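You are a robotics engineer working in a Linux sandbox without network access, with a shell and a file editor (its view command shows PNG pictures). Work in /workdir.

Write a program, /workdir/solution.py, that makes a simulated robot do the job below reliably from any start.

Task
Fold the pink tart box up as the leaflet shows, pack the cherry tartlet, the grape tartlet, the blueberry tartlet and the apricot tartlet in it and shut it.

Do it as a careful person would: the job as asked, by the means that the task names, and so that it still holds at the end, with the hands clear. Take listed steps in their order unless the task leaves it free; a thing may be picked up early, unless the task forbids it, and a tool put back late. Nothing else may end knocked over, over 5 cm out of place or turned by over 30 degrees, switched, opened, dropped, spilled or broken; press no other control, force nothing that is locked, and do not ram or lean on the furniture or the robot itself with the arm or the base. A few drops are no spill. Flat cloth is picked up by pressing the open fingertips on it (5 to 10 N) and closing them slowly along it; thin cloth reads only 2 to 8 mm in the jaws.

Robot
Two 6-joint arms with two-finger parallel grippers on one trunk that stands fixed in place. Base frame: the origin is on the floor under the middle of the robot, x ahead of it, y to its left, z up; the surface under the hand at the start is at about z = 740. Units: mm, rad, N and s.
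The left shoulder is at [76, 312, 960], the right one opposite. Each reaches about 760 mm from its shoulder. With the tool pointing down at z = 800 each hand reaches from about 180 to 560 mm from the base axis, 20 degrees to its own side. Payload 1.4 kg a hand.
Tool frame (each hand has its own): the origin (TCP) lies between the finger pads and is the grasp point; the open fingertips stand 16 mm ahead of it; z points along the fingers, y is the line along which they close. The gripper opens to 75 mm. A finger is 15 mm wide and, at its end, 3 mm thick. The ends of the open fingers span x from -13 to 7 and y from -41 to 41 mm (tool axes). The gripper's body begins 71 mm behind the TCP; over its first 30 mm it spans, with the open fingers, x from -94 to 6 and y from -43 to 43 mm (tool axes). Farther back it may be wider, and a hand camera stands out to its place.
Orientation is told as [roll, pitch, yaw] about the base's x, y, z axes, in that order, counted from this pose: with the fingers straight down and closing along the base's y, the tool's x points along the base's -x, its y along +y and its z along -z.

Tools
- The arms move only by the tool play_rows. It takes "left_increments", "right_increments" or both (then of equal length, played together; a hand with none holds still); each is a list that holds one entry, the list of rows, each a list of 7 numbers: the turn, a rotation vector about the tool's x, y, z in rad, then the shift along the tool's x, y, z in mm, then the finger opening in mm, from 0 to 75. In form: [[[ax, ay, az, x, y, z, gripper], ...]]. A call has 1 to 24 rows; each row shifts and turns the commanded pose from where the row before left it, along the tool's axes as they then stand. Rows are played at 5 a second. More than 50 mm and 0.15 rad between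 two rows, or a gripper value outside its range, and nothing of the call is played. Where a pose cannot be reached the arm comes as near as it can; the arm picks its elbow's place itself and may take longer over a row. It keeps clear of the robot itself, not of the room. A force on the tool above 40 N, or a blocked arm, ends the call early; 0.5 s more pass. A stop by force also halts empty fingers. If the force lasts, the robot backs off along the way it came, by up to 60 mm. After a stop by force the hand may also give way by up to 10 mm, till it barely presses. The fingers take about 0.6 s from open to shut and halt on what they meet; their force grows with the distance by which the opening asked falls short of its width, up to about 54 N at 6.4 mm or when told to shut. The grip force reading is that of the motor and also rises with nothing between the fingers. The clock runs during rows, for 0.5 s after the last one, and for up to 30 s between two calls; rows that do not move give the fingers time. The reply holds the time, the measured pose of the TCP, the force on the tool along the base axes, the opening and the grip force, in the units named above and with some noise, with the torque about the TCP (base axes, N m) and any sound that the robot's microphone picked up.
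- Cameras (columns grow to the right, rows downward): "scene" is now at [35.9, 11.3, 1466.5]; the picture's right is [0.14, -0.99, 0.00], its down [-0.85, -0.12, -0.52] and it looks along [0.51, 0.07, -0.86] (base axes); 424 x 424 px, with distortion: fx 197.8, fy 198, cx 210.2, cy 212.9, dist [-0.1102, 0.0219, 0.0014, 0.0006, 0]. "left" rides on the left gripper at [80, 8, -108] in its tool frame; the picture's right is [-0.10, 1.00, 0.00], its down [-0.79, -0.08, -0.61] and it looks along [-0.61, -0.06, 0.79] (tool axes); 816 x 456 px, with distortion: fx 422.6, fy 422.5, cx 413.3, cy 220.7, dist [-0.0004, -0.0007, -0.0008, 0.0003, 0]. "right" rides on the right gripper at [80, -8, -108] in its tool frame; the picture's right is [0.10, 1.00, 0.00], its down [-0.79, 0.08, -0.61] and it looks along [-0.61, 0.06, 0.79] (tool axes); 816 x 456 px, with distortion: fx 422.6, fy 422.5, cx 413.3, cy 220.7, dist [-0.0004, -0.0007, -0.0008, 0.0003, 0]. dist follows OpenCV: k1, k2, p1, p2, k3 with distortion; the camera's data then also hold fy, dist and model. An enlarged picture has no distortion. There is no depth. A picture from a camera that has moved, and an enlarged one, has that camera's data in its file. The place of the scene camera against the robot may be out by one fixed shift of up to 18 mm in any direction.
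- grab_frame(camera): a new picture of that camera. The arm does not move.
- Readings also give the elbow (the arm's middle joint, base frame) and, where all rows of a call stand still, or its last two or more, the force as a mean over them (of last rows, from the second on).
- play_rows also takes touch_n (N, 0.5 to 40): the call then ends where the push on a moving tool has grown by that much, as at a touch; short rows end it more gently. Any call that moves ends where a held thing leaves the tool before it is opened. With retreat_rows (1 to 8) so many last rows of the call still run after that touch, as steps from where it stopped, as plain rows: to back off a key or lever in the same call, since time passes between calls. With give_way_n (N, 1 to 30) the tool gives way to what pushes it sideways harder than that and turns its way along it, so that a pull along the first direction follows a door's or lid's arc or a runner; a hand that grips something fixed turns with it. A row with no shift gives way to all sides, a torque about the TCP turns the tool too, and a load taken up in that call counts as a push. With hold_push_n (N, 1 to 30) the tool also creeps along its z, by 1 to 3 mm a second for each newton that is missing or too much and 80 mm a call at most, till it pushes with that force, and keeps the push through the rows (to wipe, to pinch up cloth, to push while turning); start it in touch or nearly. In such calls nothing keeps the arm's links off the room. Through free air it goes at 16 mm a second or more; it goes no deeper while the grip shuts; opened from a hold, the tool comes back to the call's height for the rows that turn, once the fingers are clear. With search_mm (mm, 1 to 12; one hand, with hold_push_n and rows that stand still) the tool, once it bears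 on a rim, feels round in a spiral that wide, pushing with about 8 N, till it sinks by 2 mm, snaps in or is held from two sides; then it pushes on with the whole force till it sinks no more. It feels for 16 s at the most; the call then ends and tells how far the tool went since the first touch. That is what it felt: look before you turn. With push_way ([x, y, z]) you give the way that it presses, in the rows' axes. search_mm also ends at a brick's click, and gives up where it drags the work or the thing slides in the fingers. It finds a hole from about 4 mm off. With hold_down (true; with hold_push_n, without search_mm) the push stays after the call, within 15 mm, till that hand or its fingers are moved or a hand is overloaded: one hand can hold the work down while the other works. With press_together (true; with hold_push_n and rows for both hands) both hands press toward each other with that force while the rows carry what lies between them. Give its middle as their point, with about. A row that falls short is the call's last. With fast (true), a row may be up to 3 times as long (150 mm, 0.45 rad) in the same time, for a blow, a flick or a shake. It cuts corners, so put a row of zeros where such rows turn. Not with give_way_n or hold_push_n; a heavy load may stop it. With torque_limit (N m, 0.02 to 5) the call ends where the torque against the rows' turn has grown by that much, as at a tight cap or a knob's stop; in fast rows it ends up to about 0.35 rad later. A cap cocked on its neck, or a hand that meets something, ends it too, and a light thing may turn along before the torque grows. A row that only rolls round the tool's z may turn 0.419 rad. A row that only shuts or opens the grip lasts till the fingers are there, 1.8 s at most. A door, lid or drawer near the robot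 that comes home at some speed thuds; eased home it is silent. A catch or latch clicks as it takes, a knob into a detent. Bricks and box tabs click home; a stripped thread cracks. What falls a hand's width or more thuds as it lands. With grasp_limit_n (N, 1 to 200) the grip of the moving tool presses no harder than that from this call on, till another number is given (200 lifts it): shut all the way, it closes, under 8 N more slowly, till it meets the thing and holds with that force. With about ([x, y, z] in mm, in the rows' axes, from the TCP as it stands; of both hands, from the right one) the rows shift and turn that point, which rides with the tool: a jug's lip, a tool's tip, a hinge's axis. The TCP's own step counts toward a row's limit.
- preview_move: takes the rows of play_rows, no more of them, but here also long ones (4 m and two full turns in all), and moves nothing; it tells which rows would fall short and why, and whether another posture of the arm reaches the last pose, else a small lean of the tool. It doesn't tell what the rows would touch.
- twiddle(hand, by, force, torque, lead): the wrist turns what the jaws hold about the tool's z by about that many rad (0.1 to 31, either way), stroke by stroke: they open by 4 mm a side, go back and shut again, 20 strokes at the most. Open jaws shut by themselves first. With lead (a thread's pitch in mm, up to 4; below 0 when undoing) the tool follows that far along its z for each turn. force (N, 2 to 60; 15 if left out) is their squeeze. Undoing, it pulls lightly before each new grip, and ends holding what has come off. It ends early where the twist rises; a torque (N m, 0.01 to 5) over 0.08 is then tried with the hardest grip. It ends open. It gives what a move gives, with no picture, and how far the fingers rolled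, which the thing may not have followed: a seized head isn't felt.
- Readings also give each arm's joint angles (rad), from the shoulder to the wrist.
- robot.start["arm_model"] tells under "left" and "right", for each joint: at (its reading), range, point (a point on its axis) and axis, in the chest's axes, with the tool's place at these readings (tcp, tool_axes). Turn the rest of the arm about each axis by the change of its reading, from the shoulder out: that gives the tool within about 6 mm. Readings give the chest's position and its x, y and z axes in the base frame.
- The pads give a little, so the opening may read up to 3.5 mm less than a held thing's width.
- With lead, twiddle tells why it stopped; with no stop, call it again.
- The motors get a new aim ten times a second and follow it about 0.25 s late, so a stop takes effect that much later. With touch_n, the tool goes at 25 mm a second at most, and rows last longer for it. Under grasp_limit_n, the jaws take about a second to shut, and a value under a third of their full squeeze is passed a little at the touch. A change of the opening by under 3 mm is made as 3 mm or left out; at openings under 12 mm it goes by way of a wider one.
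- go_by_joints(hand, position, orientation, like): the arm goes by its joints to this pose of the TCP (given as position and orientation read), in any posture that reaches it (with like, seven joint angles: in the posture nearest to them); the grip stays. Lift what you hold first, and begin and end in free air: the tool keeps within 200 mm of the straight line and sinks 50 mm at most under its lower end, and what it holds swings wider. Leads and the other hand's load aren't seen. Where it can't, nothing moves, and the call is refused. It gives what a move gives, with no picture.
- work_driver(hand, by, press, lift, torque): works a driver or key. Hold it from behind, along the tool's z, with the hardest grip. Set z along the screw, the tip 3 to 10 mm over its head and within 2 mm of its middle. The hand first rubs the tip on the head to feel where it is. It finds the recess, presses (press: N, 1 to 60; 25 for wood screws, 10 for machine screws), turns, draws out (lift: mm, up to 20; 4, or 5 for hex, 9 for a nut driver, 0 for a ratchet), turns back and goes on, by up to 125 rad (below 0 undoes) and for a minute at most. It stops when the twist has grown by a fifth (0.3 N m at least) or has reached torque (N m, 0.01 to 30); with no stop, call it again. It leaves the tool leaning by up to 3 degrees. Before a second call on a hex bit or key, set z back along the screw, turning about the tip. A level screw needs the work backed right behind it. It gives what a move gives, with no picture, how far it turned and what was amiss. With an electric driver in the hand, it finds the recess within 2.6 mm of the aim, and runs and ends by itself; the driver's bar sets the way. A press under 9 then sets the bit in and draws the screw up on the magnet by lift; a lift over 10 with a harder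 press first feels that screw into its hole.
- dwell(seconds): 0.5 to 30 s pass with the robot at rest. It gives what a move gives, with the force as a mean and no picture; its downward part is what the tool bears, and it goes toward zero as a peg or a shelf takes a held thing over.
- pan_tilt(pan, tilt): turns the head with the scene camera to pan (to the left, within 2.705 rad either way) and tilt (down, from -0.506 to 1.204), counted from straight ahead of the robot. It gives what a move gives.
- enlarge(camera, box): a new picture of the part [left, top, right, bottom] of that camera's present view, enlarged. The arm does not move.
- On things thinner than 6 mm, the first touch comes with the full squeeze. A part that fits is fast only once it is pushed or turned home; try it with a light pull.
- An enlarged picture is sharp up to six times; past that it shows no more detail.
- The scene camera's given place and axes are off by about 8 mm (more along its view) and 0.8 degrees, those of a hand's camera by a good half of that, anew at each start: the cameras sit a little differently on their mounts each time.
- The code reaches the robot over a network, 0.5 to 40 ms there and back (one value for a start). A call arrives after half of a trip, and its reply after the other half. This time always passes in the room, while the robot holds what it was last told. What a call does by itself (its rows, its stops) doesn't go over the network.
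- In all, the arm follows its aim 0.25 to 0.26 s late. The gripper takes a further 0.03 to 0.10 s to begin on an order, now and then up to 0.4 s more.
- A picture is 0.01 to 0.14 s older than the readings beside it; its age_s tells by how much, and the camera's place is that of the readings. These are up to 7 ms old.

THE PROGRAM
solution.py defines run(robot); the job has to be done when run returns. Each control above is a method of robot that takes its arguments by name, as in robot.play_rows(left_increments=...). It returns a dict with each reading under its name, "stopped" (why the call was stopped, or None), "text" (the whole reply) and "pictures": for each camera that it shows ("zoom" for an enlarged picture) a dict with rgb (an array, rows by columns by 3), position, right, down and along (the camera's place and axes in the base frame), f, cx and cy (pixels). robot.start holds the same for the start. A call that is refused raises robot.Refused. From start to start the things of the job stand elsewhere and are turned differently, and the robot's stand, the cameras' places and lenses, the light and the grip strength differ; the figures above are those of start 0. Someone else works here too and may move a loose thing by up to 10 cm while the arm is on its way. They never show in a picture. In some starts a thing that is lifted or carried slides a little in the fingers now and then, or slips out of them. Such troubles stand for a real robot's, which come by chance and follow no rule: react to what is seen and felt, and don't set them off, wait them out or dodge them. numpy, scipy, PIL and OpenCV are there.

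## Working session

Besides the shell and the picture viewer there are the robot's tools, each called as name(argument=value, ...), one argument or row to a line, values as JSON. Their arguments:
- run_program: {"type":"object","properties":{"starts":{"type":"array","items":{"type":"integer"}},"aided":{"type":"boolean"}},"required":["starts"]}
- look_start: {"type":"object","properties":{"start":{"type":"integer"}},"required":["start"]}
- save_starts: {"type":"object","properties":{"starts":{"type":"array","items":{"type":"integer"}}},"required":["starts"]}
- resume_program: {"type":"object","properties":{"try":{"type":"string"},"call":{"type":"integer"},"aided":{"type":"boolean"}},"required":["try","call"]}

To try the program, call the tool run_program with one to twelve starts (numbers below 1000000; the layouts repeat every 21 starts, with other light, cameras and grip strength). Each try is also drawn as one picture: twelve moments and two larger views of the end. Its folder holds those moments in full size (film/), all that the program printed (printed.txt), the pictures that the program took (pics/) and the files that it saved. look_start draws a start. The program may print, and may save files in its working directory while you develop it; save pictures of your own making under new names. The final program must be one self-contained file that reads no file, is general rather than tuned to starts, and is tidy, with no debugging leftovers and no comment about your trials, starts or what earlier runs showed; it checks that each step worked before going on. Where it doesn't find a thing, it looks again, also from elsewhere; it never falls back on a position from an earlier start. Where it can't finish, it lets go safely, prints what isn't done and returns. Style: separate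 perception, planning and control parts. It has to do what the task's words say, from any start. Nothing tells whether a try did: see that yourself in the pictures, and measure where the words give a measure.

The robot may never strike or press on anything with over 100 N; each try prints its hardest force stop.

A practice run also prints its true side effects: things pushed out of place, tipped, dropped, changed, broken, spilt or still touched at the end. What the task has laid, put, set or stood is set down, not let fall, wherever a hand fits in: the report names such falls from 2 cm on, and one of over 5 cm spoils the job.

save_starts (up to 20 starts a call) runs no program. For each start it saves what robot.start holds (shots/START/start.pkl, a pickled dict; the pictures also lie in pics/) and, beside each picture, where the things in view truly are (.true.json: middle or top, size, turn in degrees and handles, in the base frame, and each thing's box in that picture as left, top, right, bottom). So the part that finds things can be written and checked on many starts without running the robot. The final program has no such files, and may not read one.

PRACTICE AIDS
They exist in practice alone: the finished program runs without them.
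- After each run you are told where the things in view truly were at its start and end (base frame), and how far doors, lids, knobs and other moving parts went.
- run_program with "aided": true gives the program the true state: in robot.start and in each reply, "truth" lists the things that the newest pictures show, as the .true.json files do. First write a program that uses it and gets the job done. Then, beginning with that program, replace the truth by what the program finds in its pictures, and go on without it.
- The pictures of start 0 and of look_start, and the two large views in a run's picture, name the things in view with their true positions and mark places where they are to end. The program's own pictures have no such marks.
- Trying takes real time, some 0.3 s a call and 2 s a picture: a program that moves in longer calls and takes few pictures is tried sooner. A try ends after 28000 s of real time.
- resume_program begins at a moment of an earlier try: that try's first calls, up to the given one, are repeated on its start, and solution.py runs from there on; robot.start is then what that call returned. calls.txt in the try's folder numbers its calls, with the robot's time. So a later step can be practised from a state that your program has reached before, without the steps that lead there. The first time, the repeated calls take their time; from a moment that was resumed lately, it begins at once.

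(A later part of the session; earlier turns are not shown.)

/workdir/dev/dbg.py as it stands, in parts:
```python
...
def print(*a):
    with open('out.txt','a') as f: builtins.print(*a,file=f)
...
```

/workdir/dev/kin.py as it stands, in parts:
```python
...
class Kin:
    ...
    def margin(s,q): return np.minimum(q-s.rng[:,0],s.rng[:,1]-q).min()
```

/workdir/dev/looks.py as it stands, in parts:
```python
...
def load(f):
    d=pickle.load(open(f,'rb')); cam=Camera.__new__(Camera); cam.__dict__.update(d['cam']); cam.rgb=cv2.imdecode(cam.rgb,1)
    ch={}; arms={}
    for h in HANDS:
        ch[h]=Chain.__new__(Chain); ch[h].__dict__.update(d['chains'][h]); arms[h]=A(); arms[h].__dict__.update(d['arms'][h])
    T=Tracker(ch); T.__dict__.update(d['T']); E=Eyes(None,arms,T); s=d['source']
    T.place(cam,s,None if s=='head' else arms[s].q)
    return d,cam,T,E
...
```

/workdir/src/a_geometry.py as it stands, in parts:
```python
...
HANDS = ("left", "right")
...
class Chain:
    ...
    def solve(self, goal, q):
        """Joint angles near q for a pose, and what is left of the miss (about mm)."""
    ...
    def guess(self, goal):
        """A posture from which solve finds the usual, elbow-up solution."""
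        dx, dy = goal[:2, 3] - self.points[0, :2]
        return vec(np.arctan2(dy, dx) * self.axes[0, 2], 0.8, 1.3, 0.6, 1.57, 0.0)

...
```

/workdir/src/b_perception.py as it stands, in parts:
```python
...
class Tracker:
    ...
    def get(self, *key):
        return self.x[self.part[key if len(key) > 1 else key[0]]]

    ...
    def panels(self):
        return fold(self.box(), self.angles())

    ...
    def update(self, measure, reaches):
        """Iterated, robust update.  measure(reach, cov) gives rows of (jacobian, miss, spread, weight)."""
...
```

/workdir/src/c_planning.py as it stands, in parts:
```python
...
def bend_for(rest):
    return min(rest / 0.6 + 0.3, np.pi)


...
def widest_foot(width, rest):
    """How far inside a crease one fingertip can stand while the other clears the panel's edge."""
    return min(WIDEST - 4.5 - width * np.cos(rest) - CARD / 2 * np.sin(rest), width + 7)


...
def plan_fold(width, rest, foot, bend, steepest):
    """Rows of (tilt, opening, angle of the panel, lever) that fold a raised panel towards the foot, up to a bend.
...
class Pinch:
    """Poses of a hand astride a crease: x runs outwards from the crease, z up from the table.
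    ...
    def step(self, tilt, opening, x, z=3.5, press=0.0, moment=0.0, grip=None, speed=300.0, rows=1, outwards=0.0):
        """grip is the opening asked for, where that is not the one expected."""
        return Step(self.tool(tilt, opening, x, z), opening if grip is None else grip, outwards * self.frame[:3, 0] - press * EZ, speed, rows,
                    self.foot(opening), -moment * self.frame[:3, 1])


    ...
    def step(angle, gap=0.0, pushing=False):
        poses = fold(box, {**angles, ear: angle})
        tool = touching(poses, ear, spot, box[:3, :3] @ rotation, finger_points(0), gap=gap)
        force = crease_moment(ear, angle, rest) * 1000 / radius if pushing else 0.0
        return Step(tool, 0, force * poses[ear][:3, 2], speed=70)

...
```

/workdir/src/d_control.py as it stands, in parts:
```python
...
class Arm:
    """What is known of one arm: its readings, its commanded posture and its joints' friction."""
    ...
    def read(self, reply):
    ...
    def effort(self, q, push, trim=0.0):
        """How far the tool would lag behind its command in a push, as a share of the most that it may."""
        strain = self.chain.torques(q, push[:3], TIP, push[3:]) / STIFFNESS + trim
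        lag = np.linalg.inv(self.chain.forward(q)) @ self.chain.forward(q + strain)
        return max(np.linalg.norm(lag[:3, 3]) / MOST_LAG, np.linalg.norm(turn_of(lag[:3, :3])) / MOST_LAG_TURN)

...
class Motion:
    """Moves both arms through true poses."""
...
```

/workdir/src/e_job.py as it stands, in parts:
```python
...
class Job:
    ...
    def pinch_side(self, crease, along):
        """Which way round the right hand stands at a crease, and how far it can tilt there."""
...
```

```bash
cd /workdir; cat src/c_planning.py; cat dev/dbg.py dev/e.py
```

```text
# ======================================================================================
# Planning
# ======================================================================================

CREASE_STRENGTH = 1.2e-3
WIDEST = 75.0
LEVEL, SLIDING = -0.03, 0.92


class Step:
    """A waypoint: the tool's true pose, the opening, the force to push with, and the speed (mm/s) to get there."""

    def __init__(self, tool, opening=None, push=(0, 0, 0), speed=100.0, rows=1, point=TIP, twist=(0, 0, 0)):
        self.tool, self.opening, self.speed, self.rows, self.point = tool, opening, speed, rows, point
        self.push = np.r_[push, twist + cross(tool[:3, :3] @ (point - TIP), vec(*push)) / 1000]


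def pointing(frame, place, z, x, point=TIP):
    """The pose that has a point of the tool at a place, with the tool's axes as given, all in a frame."""
    rotation = axes(z, x)
    return frame @ pose(rotation, np.asarray(place, float) - rotation @ point)


def rest_after(bend):
    """The angle to which a crease springs back from a bend."""
    return 0.6 * max(bend - 0.3, 0.0)


def bend_for(rest):
    return min(rest / 0.6 + 0.3, np.pi)


def crease_moment(crease, bend, rest):
    """N m that hold a crease at a bend."""
    length = np.linalg.norm(PANELS[crease].outline[0] - PANELS[crease].outline[-1])
    return CREASE_STRENGTH * length * np.clip((bend - rest) / (bend_for(rest) - rest), 0, 1)


def in_steps(openings, first):
    """Openings changed only by steps that the gripper makes."""
    made = []
    for opening in openings:
        if abs(opening - first) > 1.5:
            first += np.sign(opening - first) * max(abs(opening - first), 3.1)
        first = float(np.clip(first, 0, WIDEST))
        made.append(first)
    return made


def widest_foot(width, rest):
    """How far inside a crease one fingertip can stand while the other clears the panel's edge."""
    return min(WIDEST - 4.5 - width * np.cos(rest) - CARD / 2 * np.sin(rest), width + 7)


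def plan_tilt(width, rest, foot, steepest):
    """Rows of (tilt, opening) of a hand that lifts a low panel whose edge sticks to the pad."""
    tilts = np.linspace(LEVEL, min(steepest, 0.64), 5)[1:]
    slants = np.arcsin(np.minimum((width * np.sin(rest) + foot * np.sin(tilts) - 2 * tilts) / width, 1))
    return [(tilt, foot * np.cos(tilt) + width * np.cos(slant)) for tilt, slant in zip(tilts, slants) if slant < 1.15]


def plan_fold(width, rest, foot, bend, steepest):
    """Rows of (tilt, opening, angle of the panel, lever) that fold a raised panel towards the foot, up to a bend.

    At first the panel's edge sticks to the pad and the hand tilts with it.  Once it stands steeply enough to the pad,
    it slides up it until the two lie flush; from there on the fingertip presses its face.
    """
    hinge, tilt, rows = vec(foot, -CARD / 2), LEVEL, []
    height, freed = width * np.sin(rest) - 0.5, None
    for angle in np.arange(rest, bend, 0.01):
        along, normal = vec(np.cos(angle), np.sin(angle)), vec(np.sin(angle), -np.cos(angle))
        edge = point = hinge + width * along + CARD / 2 * normal
        if freed is None and angle - tilt > (SLIDING + 0.1 if tilt < steepest else SLIDING):
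            freed = angle, tilt
            peak = max(tilt, np.arcsin(min(0.6 * width / foot, 0.58)))
        if freed is None:
            if tilt >= steepest:
                break
            tilt, lever = np.arctan2(edge[1], edge[0]) - np.arcsin((height - 2 * (angle - rest)) / np.linalg.norm(edge)), width
        elif angle < np.pi / 2 + peak:
            tilt, lever = np.interp(angle, [freed[0], np.pi / 2 + peak], [freed[1], peak]), width
        else:
            lever = foot * np.sin(peak)
            point = hinge + lever * along + CARD / 2 * normal
            tilt = np.arctan2(point[1], point[0])
            if (edge - CARD * normal) @ unit(point) < 1:
                break
        rows.append((tilt, point @ [np.cos(tilt), np.sin(tilt)], angle, lever))
    chosen = rows[:1]
    for row in rows:
        if chosen[-1][1] - row[1] > 3.1 and row[2] - chosen[-1][2] > 0.1 or row[2] - chosen[-1][2] > 0.3 or row is rows[-1]:
            chosen.append(row)
    return chosen


class Pinch:
    """Poses of a hand astride a crease: x runs outwards from the crease, z up from the table.

    The foot is the fingertip that stands inside the crease; a tilt raises the other one.
    """

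    def __init__(self, poses, crease, along, side):
        panel = PANELS[crease]
        origin = panel.pivot * [1, 1, 0] + np.abs(panel.axis) * along
        self.frame, self.side = poses[panel.parent] @ pose(axes(EZ, cross(EZ, panel.axis)), origin), side

    def foot(self, opening):
        return TIP - self.side * EY * opening / 2

    def tool(self, tilt, opening, x, z):
        return pointing(self.frame, (x, 0, z), (np.sin(tilt), 0, -np.cos(tilt)), self.side * EY, self.foot(opening))

    def step(self, tilt, opening, x, z=3.5, press=0.0, moment=0.0, grip=None, speed=300.0, rows=1, outwards=0.0):
        """grip is the opening asked for, where that is not the one expected."""
        return Step(self.tool(tilt, opening, x, z), opening if grip is None else grip, outwards * self.frame[:3, 0] - press * EZ, speed, rows,
                    self.foot(opening), -moment * self.frame[:3, 1])


def leaning(forwards, sideways=0.0, roll=0.0):
    """The hand's turn in box axes when it leans towards the front wall and towards the robot."""
    return turn(-EX * forwards) @ turn(-EY * sideways) @ turn(EZ * roll) @ POINTING_DOWN


def finger_points(opening, sides=(1, -1)):
    """Points along the edges of the fingers."""
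    z = np.arange(-62, 15.1, 1.0)
    back = np.interp(z, (-62, -35, 0, 12.3, 15), (-60, -42.2, -19.3, -8.7, -7))
    thick = np.interp(z, (-62, -10, 15), (27, 6.4, 2.2))
    return np.vstack([np.c_[x + 0 * z, side * (opening / 2 + y + 0 * z), z]
                      for side in sides for x in (6.5, back) for y in (0, thick)])


def hand_points():
    """Points along the edges of the shut fingers and of the gripper's body."""
    return np.vstack([finger_points(0), [(x, y, z) for x in (-94, 6) for y in (-43, 43) for z in range(-130, -70)]])


def touching(poses, name, spot, rotation, points, tip=TIP, gap=0.0):
    """The tool's pose with its tip over a spot of a panel's outer face, and the fingers that far from the face."""
    tool = pose(rotation, apply(poses[name], (*spot, 0)) - rotation @ tip)
    local = apply(np.linalg.inv(poses[name]) @ tool, points)
    depth = local[PANELS[name].outside(local) < 0, 2].max()
    return pose(position=-poses[name][:3, 2] * (depth + gap)) @ tool


def astride(box, side, angle, along, height, lean, way):
    """The pose of a hand whose jaws stand either side of a side wall that is at an angle.

    The hand leans towards the front wall; way tells whether its camera is on that side (1) or not (-1).
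    """
    outward = np.sign(PANELS[side].middle[0]) * EX
    return pointing(fold(box, {side: angle})[side], (HALF_WIDTH + height) * outward + (0, along, CARD / 2),
                    -np.cos(lean) * outward - np.sin(lean) * EY, way * EY)


def plan_ear(box, angles, ear, rotation, bend):
    """Steps that bring the shut fingers down outside an ear, that push it round, and that let it spring back."""
    panel, rest, radius = PANELS[ear], angles[ear], 42.0
    spot = np.sign(panel.middle) * (HALF_WIDTH + 24, 83.5 + radius)

    def step(angle, gap=0.0, pushing=False):
        poses = fold(box, {**angles, ear: angle})
        tool = touching(poses, ear, spot, box[:3, :3] @ rotation, finger_points(0), gap=gap)
        force = crease_moment(ear, angle, rest) * 1000 / radius if pushing else 0.0
        return Step(tool, 0, force * poses[ear][:3, 2], speed=70)

    first, back = step(rest, 9), max(rest, rest_after(bend))
    last = step(back, 5)
    return ([Step(pose(position=EZ * 50) @ first.tool, 0), first],
            [step(angle, pushing=True) for angle in np.linspace(rest, bend, 11)],
            [*(step(angle) for angle in np.linspace(bend, back, 5)[1:-1]), last, Step(pose(position=EZ * 50) @ last.tool)])


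def plan_sweep(box, angles, side, rotation, bend):
    """Steps in which the shut fingers push a side wall round its crease from its rest to a bend."""
    rest, lever, steps = angles[side], 37.0, []
    spot = np.sign(PANELS[side].middle[0]) * (HALF_WIDTH + lever), -20
    for angle in np.linspace(rest, bend, int(abs(bend - rest) * lever / 9) + 2):
        poses = fold(box, {**angles, side: angle})
        tool = touching(poses, side, spot, box[:3, :3] @ rotation, finger_points(0))
        tool[2, 3] += max(TABLE + 3.5 - apply(tool, TIP)[2], 0)
        steps.append(Step(tool, 0, crease_moment(side, angle, rest) * 1000 / lever * poses[side][:3, 2], speed=70))
    return steps


def plan_raise(box, angles, bend):
    """Steps in which the shut fingers come in under the inner wall's end and lift the front wall by it; the card curls a little."""
    rest, steps = angles["front"], []
    for share in np.linspace(0, 1, 12):
        wall, curl = max(rest, 0.27) + share * (bend - max(rest, 0.27)), min(0.08 + 0.5 * share, 0.2)
        poses = fold(box, {"front": wall, "rim": angles["rim"] + curl, "inner": angles["inner"] + curl})
        tool = touching(poses, "inner", (-45, 175 + 4 * share), box[:3, :3] @ leaning(0.82), finger_points(0))
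        steps.append(Step(tool, 0, crease_moment("front", wall, rest) * 1000 / 95 * poses["front"][:3, 2], 70))
    entry = pose(position=box[:3, 1] * 14) @ steps[0].tool
    return [Step(entry @ pose(position=-40 * EZ), 0, speed=60), Step(entry, 0, speed=50), *steps]


def plan_roll(box, angles):
    """Steps that push the front wall up and roll the inner wall over, with the other finger behind the front wall."""
    front, doubled = angles["front"], angles["rim"] + angles["inner"]

    def step(wall, bend, tilt, lever):
        rim = min(max(0.55 * bend, bend - 0.5), 1.71)
        poses = fold(np.eye(4), {"front": wall, "rim": rim, "inner": bend - rim})
        rotation = leaning(tilt, 0.4 * np.clip(bend - 1.2, 0, 1))
        tip = apply(touching(poses, "inner", (0, 142.5 + lever), rotation, finger_points(0, [-1])), TIP)
        inward = crease_moment("inner", bend / 2, doubled / 2) * 1000 / (lever + 4) * poses["inner"][:3, 2]
        outside = (apply(poses["front"], np.linspace((0, HALF_LENGTH, 0), (0, 137, 0))) - tip) @ rotation
        opening = min(outside[outside[:, 2] < 0, 1].max(initial=30 * (wall < 1.5)) + np.interp(bend, (1.5, 2), (5, 2)), 60)
        lacking = crease_moment("front", wall, front) * 1000 - cross(tip - PANELS["front"].pivot, inward)[0]
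        finger = TIP - EY * opening / 2
        return Step(box @ pose(rotation, tip - rotation @ finger), opening,
                    box[:3, :3] @ (inward + poses["front"][:3, 2] * max(lacking, 0) / 45), 70, 1, finger)

    stages = np.array([(0, 0, 62, 32), (66, 42, 62, 32), (80, 50, 58, 32), (88, 66, 47, 32), (89, 88, 31, 33),
                       (88, 110, 16, 36), (88, 130, 5, 40), (89, 154, 0, 41)], float)
    stages[:, :3] = np.maximum(np.radians(stages[:, :3]), (front, doubled, 0))
    steps = [step(*stage) for stage in np.array([np.interp(np.arange(0, 7.1, 0.5), range(8), column) for column in stages.T]).T]
    for planned, opening in zip(steps, in_steps([planned.opening for planned in steps], steps[0].opening)):
        planned.opening = opening
    return [Step(steps[0].tool @ pose(position=-25 * EZ), steps[0].opening), *steps]


def plan_carry(box, angles, back, lid):
    """Steps of a hand that holds the far wing by its corner, which turns in the jaws, and swings the lid up."""
    steps = []
    for share in np.linspace(0, 1, 15):
        state = {**angles, "back": angles["back"] + share * (back - angles["back"]), "lid": angles["lid"] + share * (lid - angles["lid"])}
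        wing = fold(box, state)["far wing"]
        lean = np.interp(state["back"] + state["lid"], (0.3, 1.6), (0, 0.45))
        rotation = box[:3, :3] @ leaning(lean, 0, np.pi / 2)
        steps.append(Step(pose(rotation, apply(wing, (77 + 28, -255, CARD / 2)) - rotation @ (TIP - 9 * EZ)), speed=70))
    return steps


def plan_lower(box, angles):
    """Steps in which the shut fingers push the lid near its end: first the back wall goes home, then the lid comes down.

    They slide towards its crease all the while, so that their friction presses the box onto the table.
    """
    stages = np.array([(0, 0, 150, 0.6), (1.25, 0.1, 146, 0.7), (1.58, 0.3, 132, 0.7), (1.58, 0.75, 118, 0.6), (1.56, 1.2, 104, 0.5)])
    stages[:, :2] = np.maximum(stages[:, :2], (angles["back"], angles["lid"]))
    steps = []
    for back, lid, lever, lean in np.array([np.interp(np.arange(0, 4.1, 0.2), range(5), column) for column in stages.T]).T:
        poses = fold(box, {**angles, "back": back, "lid": lid})
        steps.append(Step(touching(poses, "lid", (0, -135.5 - lever), box[:3, :3] @ leaning(-lean, 0.3), hand_points()),
                          0, poses["lid"][:3, 2], 70))
    return steps


def on_lid(box, angles, rise, lever, force=1.5):
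    """The step that has the right hand's shut fingers on the lid, which slopes up at an angle."""
    poses = fold(box, {**angles, "back": np.pi / 2, "lid": np.pi / 2 - rise})
    return Step(touching(poses, "lid", (0, -135.5 - lever), box[:3, :3] @ leaning(-0.45, 0.3), finger_points(0)),
                0, force * poses["lid"][:3, 2], 50)


def plan_tuck(box, angles, rise, lever, deeper):
    """Pairs of steps: first the backs of the left fingers bend the flap in, then they guide it while the right ones take the lid down."""
    rotation, heel = box[:3, :3] @ leaning(0.72, 0, -np.pi / 2), vec(-19.3, 0, 0)

    def left(y, z, force):
        return Step(pose(rotation, apply(box, (0, y, z)) - rotation @ heel), 60, -force * box[:3, 1], 50, point=heel)

    def edge(flap):
        return apply(fold(np.eye(4), {"back": np.pi / 2, "lid": np.pi / 2 - rise, "flap": flap})["flap"], (0, -340, 0))

    rest = min(angles["flap"], 1.5)
    bending = [(left(edge(flap)[1], max(edge(max(flap, rest))[2] - 1, 82), 4 * max(flap - rest, 0)), on_lid(box, angles, rise, lever, 1.5 + (flap > rest)))
               for flap in np.linspace(rest - 0.15, np.pi / 2 + rise - 0.17 + deeper / 41, 6)]
    return bending, [(left(y - deeper, 82, 3), on_lid(box, angles, lower, lever, force))
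                     for y, lower, force in ((71, 0.35, 6), (72.5, 0.28, 9), (74, 0.21, 10), (76, 0.16, 11))]


PLACES = ((29, 29), (-35, 28), (-30, -35), (35, -37))
PAD = vec(-3, 0, 2)
RELEASED, CARRIED, GENTLE = 58.0, 65.0, 3.5
HAND_CAMERA = [(x, y, z) for x in (60, 102) for y in (-15, 8, 31) for z in (-95, -125)]
HAND_HULL = HAND_CAMERA + [(102, y, -145) for y in (-15, 31)] + [(x, y, z) for x in (-94, 0) for y in (-82, 82) for z in (-95, -110)]
TRUNK_FRONT = 158.0


def at_tartlet(rim, lean, heading, above=0.0):
    """The pose with a tartlet's rim between the pads, or that far above; the hand leans back from a heading."""
    rotation = turn(EZ * heading) @ turn(-EY * lean) @ POINTING_DOWN
    return pose(rotation, rim + EZ * above - rotation @ PAD)


def viewing(rim, lean, heading):
    """The pose above a tartlet from which the hand's camera has it in full view."""
    return at_tartlet(rim - 60 * lean * turn(EZ * heading)[:, 0], lean, heading, 55)


def clears_trunk(tool):
    """Whether the hand's body and its camera stay ahead of the robot's trunk."""
    return apply(tool, HAND_HULL)[:, 0].min() > TRUNK_FRONT


def room_around(tool, opening, poses, rims):
    """How far the fingers and the hand's camera stay from the box's walls and from the tartlets."""
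    points = apply(tool, np.vstack([finger_points(opening)[::2], HAND_CAMERA]))

    def distance(a, b):
        return np.where((a > 0) & (b > 0), np.hypot(a, b), np.maximum(a, b)).min()

    walls = []
    for name in HINGES:
        local = apply(np.linalg.inv(poses[name]), points)
        walls.append(distance(PANELS[name].outside(local), np.abs(local[:, 2] - CARD / 2) - CARD / 2) + 2)
    return min(walls + [distance(np.linalg.norm(points[:, :2] - rim[:2], axis=1) - TART_RADIUS, points[:, 2] - rim[2]) for rim in rims])


# ---- development only ----
import pickle, time, os, builtins, sys, traceback
def print(*a):
    with open('out.txt','a') as f: builtins.print(*a,file=f)
TN={'near side':'right side','far side':'left side','near front ear':'right front ear','far front ear':'left front ear','near back ear':'right back ear','far back ear':'left back ear','front':'front wall','rim':'wall top','inner':'inner wall','back':'back wall','lid':'lid','flap':'lid flap','near wing':'right lid wing','far wing':'left lid wing'}
def ab(n): return ''.join(w[0] for w in n.split()).upper() if ' ' in n else n
class Log:
    def __init__(s,robot):
        s.r=robot; s.log=[]; s.start=robot.start; s.Refused=robot.Refused; s.truth={}; s.clock=0; s.n=0; s.take(robot.start); s.said={}; s.verbose=False; s.last={}
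    def take(s,r):
        s.now={t['name']:t for t in r.get('truth') or []}; s.truth.update(s.now); s.clock=r.get('clock',s.clock); s.last=r
    def __getattr__(s,n):
        f=getattr(s.r,n)
        def g(**k):
            r=f(**k); s.take(r); s.n+=1
            s.log.append((n,k,{a:b for a,b in r.items() if a not in('pictures','text')}))
            for w in r.get('text','').split('\n'):
                if len(w)<300 and re.search('sound|heard|click|thud|microphone',w): print('   SOUND',s.n,w,[a for a in r if re.search('sound|hear|click|micro',a)])
            return r
        return g
    def tart(s,k):
        t=s.truth.get(k+' tartlet'); b=s.truth.get('pink tart box')
        if not t: return ''
        return f"{t['centre']} inbox{(vec(*t['centre'])-[*b['centre'][:2],740])@turn(EZ*np.radians(b['yaw']-180))} tilt{t['tilt']}"+('' if k+' tartlet' in s.now else ' (old)')
    def ang(s,k):
        t=s.truth.get('pink tart box '+TN[k]); return t['now'] if t else np.nan
    def tr(s,full=False):
        """what changed in the truth"""
        b=s.now.get('pink tart box'); o=''
        if b:
            t=f"({b['centre'][0]:.0f},{b['centre'][1]:.0f},{b['centre'][2]-740:.0f})y{(b['yaw']%360)-180:.0f}"+(f"t{b['tilt']}" if b['tilt'] else '')
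            if full or t!=s.said.get('box'): o=t+' '
            s.said['box']=t
        for k,v in TN.items():
            t=s.now.get('pink tart box '+v)
            if t and (abs(t['now']-s.said.get(k,0))>0.9 or full and abs(t['now'])>1): o+=f"{ab(k)}={t['now']:.0f} "; s.said[k]=t['now']
        return o
def overlay(T,cam,name):
    im=np.ascontiguousarray(cam.rgb.copy()); f=T.last_fit
    for p,ok in zip(f['pixels'],f['fits']): cv2.circle(im,tuple(np.round(p).astype(int)),1,(0,255,0) if ok else (0,0,255),-1)
    cv2.imwrite(name+'.jpg',im[...,::-1],[cv2.IMWRITE_JPEG_QUALITY,88])
def caller():
    for f in traceback.extract_stack()[::-1]:
        if f.name not in ('caller','play','move','follow','fit','look','look_from_head','check_mount','dplay','dfit'): return f.name
def state_of(J):
    return dict(T={k:v for k,v in J.tracker.__dict__.items() if k not in('chains','see_fingers')},arms={h:{k:v for k,v in a.__dict__.items() if k!='chain'} for h,a in J.arms.items()},clicks=J.motion.clicks,wide=J.eyes.wide and J.eyes.wide.__dict__,
                chains={h:a.chain.__dict__ for h,a in J.arms.items()},job={k:v for k,v in J.__dict__.items() if k not in('motion','arms','tracker','eyes','R') and not callable(v)})
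def restore(J,s):
    J.tracker.__dict__.update(s['T']); J.__dict__.update(s['job']); J.motion.clicks=s.get('clicks',0)
    J.__dict__.setdefault('vacated',[])
    for h,a in J.arms.items(): a.__dict__.update(s['arms'][h]); a.chain.__dict__.update(s['chains'][h])
    J.eyes.wide=Camera.__new__(Camera); J.eyes.wide.__dict__.update(s['wide'])
def mark(J,tag=''):
    R=J.R; pickle.dump(dict(state_of(J),n=R.n,truth=R.truth,clock=R.clock),open(f'cp{R.n}.pkl','wb')); print(f'== CP {R.n} t={R.clock:.0f} {tag} | {R.tr(True)}')
def resumed(J):
    """load the checkpoint that belongs to this moment"""
    import glob
    R=J.R
    if R.clock<1: return None
    for f in sorted(glob.glob('/workdir/runs/*/cp*.pkl'),reverse=True):
        s=pickle.load(open(f,'rb'))
        if abs(s['clock']-R.clock)<1.5 and abs(s['arms']['right']['opening']-R.start['right_opening'])<2 and np.abs(np.array(R.start['right_joint angles'])[Chain.USED]-s['arms']['right']['motors']).max()<0.012:
            restore(J,s); R.n=s['n']; R.truth={**s['truth'],**R.truth}; print('resumed',f); return s['n']
    raise SystemExit('no checkpoint '+str((R.clock,R.start['right_opening'],R.start['right_joint angles'])))
def instrument(J,R):
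    J.R=R; M,E,T=J.motion,J.eyes,J.tracker; play,fit=M.play,E.fit; dry=type(R.r).__name__=='Fake'
    def dplay(tracks,free=False,**k):
        if dry: [R.r.low(T.links(h,q)[0],op,min(M.arms[h].chain.margin(q),q[2]-0.3)) for h in tracks for q,_,op in tracks[h]]
        try: play(tracks,free,**k)
        finally:
            t=R.tr()
            if (not free and R.verbose) or ('=' in t):
                o=f'#{R.n} {caller()}'
                for h in tracks:
                    a=M.arms[h]; Bi=np.linalg.inv(T.box()); to=Bi@M.tool(h); w=a.opening
                    tips=sorted((apply(to,TIP+s*EY*w/2) for s in (1,-1)),key=lambda p:np.linalg.norm(p[:2]-[0,-100]))
                    f=lambda v:'['+' '.join(f'{x:.0f}' for x in v)+']'
                    o+=f" {h[0]}"+(f(tips[0])+f(tips[1]) if w>8 else f(apply(to,TIP)))+f" e{f(apply(to,TIP)-apply(Bi@M.aim(h),TIP))} F{f(a.force)} g{w:.0f}/{R.last.get(h+'_grip_force',0):.0f}"
                print(o,'|',t)
    def dfit(cam,source,scans=()):
        K=[k for s in scans for k in s[0]]
        if dry:
            for k in K*(source!='head'): T.expect(k,DRY(k,T.angles()[k]),0.01)
            return 1
        pickle.dump(dict(state_of(J),cam=dict(cam.__dict__,rgb=cv2.imencode('.png',cam.rgb)[1]),source=source,scans=scans,truth={k:R.ang(k) for k in TN},box=R.truth.get('pink tart box')),open(f'look{R.n:04d}.pkl','wb'))
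        r=fit(cam,source,scans); overlay(T,cam,f'o{R.n:04d}_{source}'); b=T.get('box'); tb=R.truth.get('pink tart box'); sh=E.last_share
        if tb and sh[0]>0.85 and sh[1]>60: J.gauge=b[[0,1,5]]-vec(*tb['centre'][:2],np.radians(tb['yaw']%360-180))
        bad=' '.join(f'{ab(k)}={np.degrees(v):.0f}/{R.ang(k):.0f}'+'!'*bool(abs(np.degrees(v)-R.ang(k))>6) for k,v in T.angles().items() if k in K or abs(np.degrees(v)-R.ang(k))>4)
        e=f"err({b[0]-tb['centre'][0]:.0f},{b[1]-tb['centre'][1]:.0f},{np.degrees(b[5])-(tb['yaw']%360-180):.0f})" if tb else f'est({b[0]:.0f},{b[1]:.0f},{np.degrees(b[5]):.0f})'
        print(f'  look#{R.n} {source[0]} {sh[0]:.2f} {sh[1]}{"c"*(sh[2]-1)} {e} {bad}'+(' score' if scans else ''))
        return r
    st=E.see_tartlets
    def dst(source,middle,span,with_box=False):
        if dry: return {k:getattr(J,'put',{}).get(k,vec(*R.truth[k+' tartlet']['centre'][:2],771)) for k in TARTLETS}
        f=st(source,middle,span,with_box)
        print(f'  tarts#{R.n} {source[0]}',*(f"{k[0]}{p.round().astype(int)}e{(p-R.truth.get(k+' tartlet',dict(centre=p))['centre']-9*EZ).round().astype(int)}" for k,p in f.items()))
        return f
    E.see_tartlets=dst
    if dry:
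        sd=J.set_down_tartlet
        def dsd(goal,*a):
            J.put={**getattr(J,'put',{}),J.kind:goal()}; sd(goal,*a)
        J.set_down_tartlet=dsd
    M.play,E.fit=dplay,dfit
    if dry: T.see_fingers=lambda *a: 1
def DRY(k,a): return 0.7 if k=='front' else min(1.62,a*2+0.25)
def run(robot):
    np.set_printoptions(precision=2,suppress=True,linewidth=200)
    R=Log(robot); J=Job(R); instrument(J,R)
    try: exp(J,resumed(J))
    except Failed as e:
        print('FAILED',e,[f.name+':'+str(f.lineno) for f in traceback.extract_tb(e.__traceback__)][1:]); 
        if type(robot).__name__=='Fake': raise
    finally: pickle.dump(R.log,open('log.pkl','wb')); print('END',R.n,R.clock,R.tr(True))
def exp(J,n):
    tasks=J.tasks()
    for k in range(getattr(J,'stage',0),len(tasks)):
        J.R.verbose=k>0; J.carry_out(*tasks[k]); J.stage=k+1; mark(J,tasks[k][0])
        if k==STOP: raise Failed('stop')
STOP=99
```

```bash
cd /workdir; grep -n "cannot reach" -B3 -A3 runs/081_start47/out.txt | head -80; ls runs/081_start47/cp*; cat dev/looks.py; cat dev/dry.py; cat dev/br.sh dev/lk.sh
```

```text
308-#418 leave r[-57 -233 70][-132 -233 70] e[1 -3 -0] F[3 -2 0] g75/0 | NW=47 
309-  look#420 r 0.97 60 err(3,-1,0) NW=48/47 score
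310-#421 fold_over r[-37 -230 4][-112 -230 3] e[-2 0 1] F[-4 -2 21] g75/0 | 
311:Folding the near wing: the right arm cannot reach [ 385. -424.  766.].
312-#422 get_clear r[-34 -234 86][-109 -233 84] e[4 -4 1] F[-0 0 -1] g75/0 | 
313-  look#425 r 0.98 62 err(5,-3,0) NW=48/47 score
314-#426 fold_over r[-37 -232 4][-112 -232 2] e[-1 -2 1] F[-4 0 18] g75/0 | 
315:Folding the near wing: the right arm cannot reach [ 386. -425.  766.].
316-#427 get_clear r[-35 -237 89][-110 -237 86] e[1 -5 4] F[-0 0 -1] g75/0 | 
317-  look#430 r 0.98 63 err(4,-3,0) NW=48/47 score
318-#431 fold_over r[-36 -232 4][-110 -232 2] e[-0 -2 1] F[-2 -1 17] g75/0 | 
319:Folding the near wing: the right arm cannot reach [ 386. -426.  766.].
320-#432 get_clear r[-34 -239 88][-109 -238 85] e[2 -7 3] F[0 0 -2] g75/0 | (411,-189,2)y3 
321-  look#435 r 1.00 63 err(4,-2,0) NW=48/47 score
322-#436 fold_over r[-36 -232 4][-111 -232 2] e[-0 -2 1] F[-4 0 17] g75/0 | 
323:Folding the near wing: the right arm cannot reach [ 384. -426.  766.].
324-#437 get_clear r[-34 -240 88][-109 -239 85] e[2 -7 4] F[0 1 -1] g75/0 | (410,-189,2)y3 
325-  look#440 r 0.98 63 err(4,-3,-0) NW=48/47 score
326-#441 fold_over r[-35 -232 4][-110 -232 2] e[0 -2 1] F[-1 -1 17] g75/0 | 
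327:Folding the near wing: the right arm cannot reach [ 383. -427.  766.].
328-#442 get_clear r[-34 -239 89][-108 -237 85] e[1 -6 4] F[-0 -0 -2] g75/0 | (410,-190,2)y3 
329-  look#445 r 0.98 62 err(4,-3,-0) NW=48/47 score
330-#446 fold_over r[-35 -233 4][-110 -233 2] e[0 -3 1] F[-3 1 18] g75/0 | 
331:Folding the near wing: the right arm cannot reach [ 383. -428.  766.].
332-#447 get_clear r[-33 -240 89][-108 -240 86] e[2 -7 4] F[1 0 -2] g75/0 | (409,-191,2)y2 
333-  look#450 r 0.98 62 err(5,-2,0) NW=48/47 score
334-#451 fold_over r[-36 -232 5][-111 -232 3] e[-1 -2 1] F[-3 1 18] g75/0 | 
335:Folding the near wing: the right arm cannot reach [ 381. -428.  766.].
336-#452 get_clear r[-34 -240 88][-109 -238 85] e[2 -7 3] F[0 0 -2] g75/0 | 
337-  look#455 r 0.98 61 err(4,-3,0) NW=48/47 score
338-#456 fold_over r[-35 -232 4][-110 -232 2] e[0 -2 1] F[-1 -1 17] g75/0 | 
339:Folding the near wing: the right arm cannot reach [ 380. -429.  766.].
340-#457 get_clear r[-34 -238 87][-109 -237 84] e[1 -6 3] F[1 2 -1] g75/0 | (408,-192,2)y2 
341-  look#460 r 0.98 62 err(5,-3,0) NW=48/47 score
342-#461 fold_over r[-35 -233 4][-110 -233 2] e[-0 -3 1] F[-1 1 17] g75/0 | 
343:Folding the near wing: the right arm cannot reach [ 379. -429.  766.].
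344-#462 get_clear r[-36 -239 88][-111 -239 85] e[-0 -6 3] F[-0 0 -2] g75/0 | (408,-193,2)y2 
345-  look#465 r 0.98 61 err(4,-3,-0) NW=48/47 score
346-#466 fold_over r[-36 -233 4][-110 -233 2] e[-0 -3 1] F[-2 1 17] g75/0 | 
347:Folding the near wing: the right arm cannot reach [ 379. -430.  765.].
348-#467 get_clear r[-36 -239 88][-111 -238 85] e[-0 -6 4] F[-1 0 -3] g75/0 | (407,-194,2)y2 
349-  look#470 r 1.00 63 err(5,-2,-0) NW=48/47 score
350-#471 fold_over r[-35 -233 4][-110 -233 2] e[1 -3 1] F[-3 0 18] g75/0 | 
--
502-  look#684 l 0.92 166 err(5,-0,-0) 
503-#685 clamp_box l[-61 38 42][-87 38 41] e[7 -2 7] F[-2 4 2] g26/0 | 
504-#691 clamp_box l[-78 45 30] e[3 5 -4] F[3 -3 3] g2/25 | (401,-192,1)y12 
505:Trying to shut the lid: the right arm cannot reach [ 464. -491.  853.].
506-#692 get_clear l[-60 39 120][-82 38 120] e[8 -7 10] F[-1 -0 -2] g22/0 | (401,-190,1)y11 
507-  look#695 h 0.94 373 err(5,-0,1) back=33/33 lid=-2/-1 score
508-  look#697 l 0.97 176 err(5,-0,1) 
509-#698 clamp_box l[-68 42 32][-94 42 32] e[1 2 -2] F[-2 6 2] g26/0 | 
510-#702 clamp_box l[-81 43 31] e[0 3 -4] F[2 -3 4] g2/25 | (400,-189,1)y12 
511:Trying to shut the lid: the right arm cannot reach [ 466. -487.  853.].
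512-#703 get_clear l[-70 39 111][-92 39 111] e[0 -4 0] F[-1 0 -2] g22/0 | (400,-188,1)y11 
513-  look#706 h 0.94 371 err(5,-1,1) inner=90/85 back=32/33 lid=-1/-1 score
514-  look#708 l 0.97 175 err(5,-1,0) inner=90/85
515-#709 clamp_box l[-67 42 33][-93 42 33] e[2 2 -2] F[-3 4 2] g26/0 | 
516-#713 clamp_box l[-84 42 32] e[-3 2 -2] F[2 -5 5] g2/25 | (398,-189,2)y11 
517:Trying to shut the lid: the right arm cannot reach [ 464. -488.  849.].
518-#714 get_clear l[-73 36 113][-96 37 113] e[-0 -5 1] F[-1 -0 -2] g22/0 | (398,-189,1)y11 rim=94 inner=85 
519-  look#717 h 0.94 371 err(5,-0,0) rim=90/94 inner=90/85 back=32/32 lid=-1/-2 score
520-  look#719 l 0.96 177 err(4,0,0) rim=90/94 inner=90/85
521-#720 clamp_box l[-67 41 34][-93 41 34] e[1 1 -1] F[-3 3 2] g26/0 | 
522-#726 clamp_box l[-80 41 33] e[1 1 -2] F[-2 3 9] g2/25 | (398,-188,1)y11 
523:Trying to shut the lid: the right arm cannot reach [ 459. -488.  851.].
524-#727 get_clear l[-67 38 113][-89 38 113] e[2 -3 0] F[-1 -0 -2] g22/0 | (398,-188,2)y11 
525-  look#730 h 0.95 375 err(5,-1,0) rim=90/95 inner=90/85 back=32/32 lid=-2/-2 score
526-FAILED it did not work in four tries ['exp:2403', 'carry_out:1557']
runs/081_start47/cp201.pkl
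runs/081_start47/cp253.pkl
runs/081_start47/cp286.pkl
runs/081_start47/cp334.pkl
runs/081_start47/cp374.pkl
runs/081_start47/cp41.pkl
runs/081_start47/cp530.pkl
runs/081_start47/cp564.pkl
runs/081_start47/cp682.pkl
"""offline access to the saved looks"""
import sys,runpy,pickle,glob,time,numpy as np,cv2,re
src=''.join(open(f).read() for f in sorted(glob.glob('/workdir/src/[a-z]_*.py')))
exec(compile(src,'src','exec'))
np.set_printoptions(precision=2,suppress=True,linewidth=200)
class A: pass
def load(f):
    d=pickle.load(open(f,'rb')); cam=Camera.__new__(Camera); cam.__dict__.update(d['cam']); cam.rgb=cv2.imdecode(cam.rgb,1)
    ch={}; arms={}
    for h in HANDS:
        ch[h]=Chain.__new__(Chain); ch[h].__dict__.update(d['chains'][h]); arms[h]=A(); arms[h].__dict__.update(d['arms'][h])
    T=Tracker(ch); T.__dict__.update(d['T']); E=Eyes(None,arms,T); s=d['source']
    T.place(cam,s,None if s=='head' else arms[s].q)
    return d,cam,T,E
def sheet(ims,cols,sc,out='a'):
    o=[]
    for t,im in ims:
        w,h=int(816*sc),int(456*sc); k=min(w/im.shape[1],h/im.shape[0]); im=cv2.resize(im,None,fx=k,fy=k,interpolation=cv2.INTER_AREA)
        p=np.zeros((h,w,3),np.uint8); p[:im.shape[0],:im.shape[1]]=(im if im.ndim==3 else im[...,None])[:h,:w]
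        cv2.putText(p,t,(3,12),0,0.42,(255,255,0),1); o.append(p)
    while len(o)%cols: o.append(o[0]*0)
    cv2.imwrite(f'/workdir/tmp/{out}.png',np.vstack([np.hstack(o[i:i+cols]) for i in range(0,len(o),cols)])[...,::-1])
"""Kinematic dry run of solution.py: python3 dev/dry.py START"""
import sys,os,json,pickle,runpy,numpy as np
from scipy.spatial.transform import Rotation
def truth_of(n):
    t=json.load(open(f'/workdir/shots/{n}/pics/000_scene.true.json'))
    return t if isinstance(t,list) else [v for v in t.values() if isinstance(v,list)][0]
class Fake:
    class Refused(Exception): pass
    dry=True
    def __init__(s,n,G):
        s.G=G; s.start=pickle.load(open(f'/workdir/shots/{n}/start.pkl','rb')); s.start['truth']=truth_of(n); s.start['truth']+=[dict(name=v,now=0.) for v in ('pink tart box '+x for x in G['TN'].values()) if v not in [t['name'] for t in s.start['truth']]]
        s.ch={h:G['Chain'](s.start,h) for h in G['HANDS']}; s.q={h:c.zero.copy() for h,c in s.ch.items()}
        s.cmd={h:s.ch[h].forward(s.q[h]) for h in s.q}; s.op={h:75. for h in s.q}; s.qc=dict(s.q); s.t=0
    def reply(s):
        r=dict(s.start); r['clock']=s.t
        for h in s.q:
            T=s.ch[h].forward(s.q[h]); r[h+'_position']=T[:3,3].tolist(); r[h+'_orientation']=Rotation.from_matrix(T[:3,:3]@s.G['POINTING_DOWN']).as_euler('xyz').tolist()
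            r[h+'_joint angles']=np.insert(s.q[h],2,0).tolist(); r[h+'_opening']=s.op[h]; r[h+'_grip_force']=4.
        r['pictures']=dict(r['pictures'],zoom=r['pictures']['scene']); r['stopped']=None; r['heard']='click'
        return r
    lim=200
    def play_rows(s,**k):
        s.lim=k.get('grasp_limit_n',s.lim)
        for h in s.q:
            rows=k.get(h+'_increments')
            if rows:
                assert 1<=len(rows[0])<=24
                for row in rows[0]:
                    assert np.linalg.norm(row[:3])<=0.15 and np.linalg.norm(row[3:6])<=50 and 0<=row[6]<=75,row
                    s.cmd[h]=s.cmd[h]@s.G['pose'](s.G['turn'](row[:3]),row[3:6]); s.qc[h]=s.ch[h].solve(s.cmd[h],np.maximum(s.qc[h],[-9,-9,0.3,-9,-9,-9]))[0]; s.q[h]=np.clip(s.q[h],s.qc[h]-[0.005,0.019,0.008,0.012,0.0145,0.012],s.qc[h]+[0.005,0.025,0.018,0.014,0.0145,0.012]); s.op[h]=max(row[6],{20:40}.get(s.lim,0))
                n=len(rows[0])
        s.t+=0.5+0.2*n
        return s.reply()
    def low(s,tool,op,mg):
        G=s.G
        if 'pts' not in s.__dict__: s.pts=np.vstack([[(x,y,z) for x in np.linspace(-94,6,5) for y in (-43,43) for z in range(-131,-70,10)],[(x,y,z) for x in (60,102) for y in (-31,31) for z in (-95,-125)]]); s.lows={}
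        P=G['apply'](tool,np.vstack([s.pts,G['finger_points'](op)[::4]])); import traceback
        who=[f.name for f in traceback.extract_stack()]; who='/'.join(w for w in who[who.index('exp')+1:-2] if w not in('move','follow','<listcomp>'))
        s.__dict__.setdefault('tk',{}); s.tk[who]=min(s.tk.get(who,999),G['apply'](tool,G['HAND_HULL'])[:,0].min())
        s.__dict__.setdefault('mg',{}); s.mg[who]=min(s.mg.get(who,9),mg)
        for lim in (0,40):
            z=P[P[:,1]>lim,2].min(initial=999)-740; s.lows[who,lim]=min(s.lows.get((who,lim),999),z)
    def go_by_joints(s,hand,position,orientation,like):
        s.qc[hand]=s.q[hand]=np.delete(like,2); s.cmd[hand]=s.ch[hand].forward(s.q[hand]); s.t+=3; return s.reply()
    def __getattr__(s,n): return lambda **k: s.reply()
if __name__=='__main__':
    os.makedirs('/workdir/tmp/dry',exist_ok=True); os.chdir('/workdir/tmp/dry')
    G=runpy.run_path('/workdir/solution.py')
    for n in sys.argv[1:]:
        if os.path.exists('out.txt'): os.remove('out.txt')
        F=Fake(int(n),G); b=[t for t in F.start['truth'] if t['name']=='pink tart box'][0]['centre']; G['run'].__globals__['find_box']=lambda *c:([397,-188,0],1)
        try: G['run'](F); print(n,'ok',round(F.t),'s; lowest over y>0/35:',*(f'{k[0]} {v:.0f}/{F.lows[k[0],40]:.0f}' for k,v in F.lows.items() if k[1]==0 and v<45),'\n margins',*(f'{k} {v:.2f}' for k,v in F.mg.items() if v<0.15),'\n trunk',*(f'{k} {v:.0f}' for k,v in F.tk.items() if v<165 and 'pack' in k)); os.system("grep -E 'grasp|Packing|Moving' out.txt")
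        except G['Failed'] as e:
            import traceback; print(n,'FAILED',e,[f.lineno for f in traceback.extract_tb(e.__traceback__)], traceback.extract_tb(e.__traceback__)[2].line[:150])
#!/bin/bash
# brief: only the angle changes per call
awk '/^== CP|FAILED|cut short|^END|SOUND/{print ""; print; next} /^#/{n=$2; i=index($0,"| "); t=substr($0,i+2); sub(/ +$/,"",t); if(t!=""){ if(n!=last) printf " %s:",n; last=n; printf "%s;",t}}' "$1"/out.txt | grep -v '^$' | cut -c1-${2:-1500}
#!/bin/bash
# doubtful looks, troubles and checkpoints
for d in "$@"; do echo "### $d"; awk '/^== CP/{sub(/ \|.*/,""); printf "\n%s:",$0; next} /^  look/{ if ($0~/!/ || $3<0.8) {sub(/^  look/,""); sub(/ score/,""); printf " [%s]",$0}; next} /^#|^squeeze|^  (held|over|down|set|grasp|tarts)|SOUND|^slope/{next} {printf "\n   %s",$0}' $d/out.txt | cut -c1-${W:-700}; echo; done
```

```bash
cd /workdir; cat > tmp/t1.py <<'E'
exec(open('dev/looks.py').read())
d,cam,T,E=load('runs/081_start47/look0420.pkl')
M=Motion.__new__(Motion); M.tracker=T; M.arms={}
for h in HANDS:
    a=Arm.__new__(Arm); a.__dict__.update(d['arms'][h]); a.chain=T.chains[h]; M.arms[h]=a
J=Job.__new__(Job); J.motion=M; J.arms=M.arms; J.tracker=T
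side,st=J.pinch_side('near wing',-230); print(side,st,T.get('box'))
p=Pinch(T.panels(),'near wing',-230,side)
rest=0.83; foot=widest_foot(41.3,rest)
for r in plan_fold(41.3,rest,foot,bend_for(1.58),st):
    t=p.step(r[0],r[1],-foot).tool
    q,miss=T.solve('right',t,M.arms['right'].chain.guess(t)); print(np.round(r,2),q,round(miss,2),round(M.arms['right'].chain.margin(q),3))
print(M.arms['right'].chain.low,M.arms['right'].chain.high)
for tilt in np.arange(0.4,0.85,0.04):
    s=p.step(tilt,45,-32,press=21); q,miss=T.solve('right',s.tool,M.arms['right'].chain.guess(s.tool)); print(round(tilt,2),q,round(miss,1),round(M.arms['right'].effort(q,s.push),2))
E
python3 tmp/t1.py
```

```text
-1 0.5400000000000001 [ 413.84 -189.37  740.      0.      0.      0.05]
[-0.03 69.67  0.83 41.3 ] [-0.53  0.6   2.02  0.54  1.53  1.  ] 0.0 0.993
[ 0.04 66.42  1.   41.3 ] [-0.51  0.64  1.93  0.65  1.57  1.02] 0.0 0.885
[ 0.1  63.32  1.14 41.3 ] [-0.49  0.68  1.86  0.74  1.6   1.04] 0.0 0.801
[ 0.17 60.09  1.29 41.3 ] [-0.47  0.73  1.76  0.85  1.63  1.06] 0.0 0.689
[ 0.24 56.77  1.43 41.3 ] [-0.45  0.79  1.67  0.95  1.66  1.09] 0.0 0.584
[ 0.31 53.45  1.56 41.3 ] [-0.43  0.84  1.57  1.05  1.69  1.11] 0.0 0.485
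[ 0.37 50.18  1.68 41.3 ] [-0.42  0.9   1.47  1.14  1.71  1.13] 0.0 0.391
[ 0.42 47.02  1.79 41.3 ] [-0.41  0.96  1.38  1.23  1.73  1.15] 0.0 0.304
[ 0.48 43.73  1.9  41.3 ] [-0.4   1.02  1.28  1.32  1.75  1.17] 0.0 0.214
[ 0.52 40.62  2.   41.3 ] [-0.39  1.08  1.19  1.41  1.76  1.19] 0.0 0.129
[ 0.57 37.41  2.1  41.3 ] [-0.38  1.15  1.08  1.5   1.77  1.21] 0.0 0.041
[ 0.58 34.22  2.2  24.08] [-0.38  1.16  1.05  1.52  1.78  1.21] 0.0 0.02
[ 0.58 31.09  2.33 24.08] [-0.38  1.17  1.05  1.51  1.77  1.21] 0.0 0.024
[ 0.56 27.78  2.47 24.08] [-0.38  1.15  1.08  1.48  1.77  1.21] 0.0 0.06
[ 0.51 24.64  2.61 24.08] [-0.39  1.1   1.16  1.4   1.75  1.19] 0.0 0.136
[ 0.41 21.45  2.77 24.08] [-0.4   1.    1.32  1.25  1.72  1.16] 0.0 0.285
[ 0.27 18.97  2.93 24.08] [-0.42  0.87  1.53  1.03  1.67  1.12] 0.0 0.507
[-2.58 -1.54  0.03 -1.54  0.03 -2.06] [3.02 2.06 3.05 1.54 3.11 2.06]
0.4 [-0.42  0.91  1.47  1.17  1.72  1.14] 0.0 0.65
0.44 [-0.42  0.95  1.41  1.23  1.74  1.15] 0.0 0.7
0.48 [-0.41  0.99  1.35  1.29  1.75  1.16] 0.0 0.76
0.52 [-0.4   1.03  1.28  1.36  1.76  1.18] 0.0 0.81
0.56 [-0.39  1.07  1.21  1.42  1.78  1.19] 0.0 0.87
0.6 [-0.39  1.12  1.14  1.49  1.79  1.21] 0.0 0.93
0.64 [-0.38  1.17  1.06  1.56  1.8   1.22] 0.0 0.98
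0.68 [-0.38  1.22  0.98  1.63  1.81  1.24] 0.0 1.04
0.72 [-0.37  1.28  0.89  1.7   1.82  1.25] 0.0 1.1
0.76 [-0.37  1.34  0.78  1.79  1.83  1.27] 0.0 1.15
0.8 [-0.36  1.41  0.65  1.88  1.83  1.28] 0.0 1.21
0.84 [-0.36  1.52  0.46  2.01  1.84  1.3 ] 0.0 1.26
```

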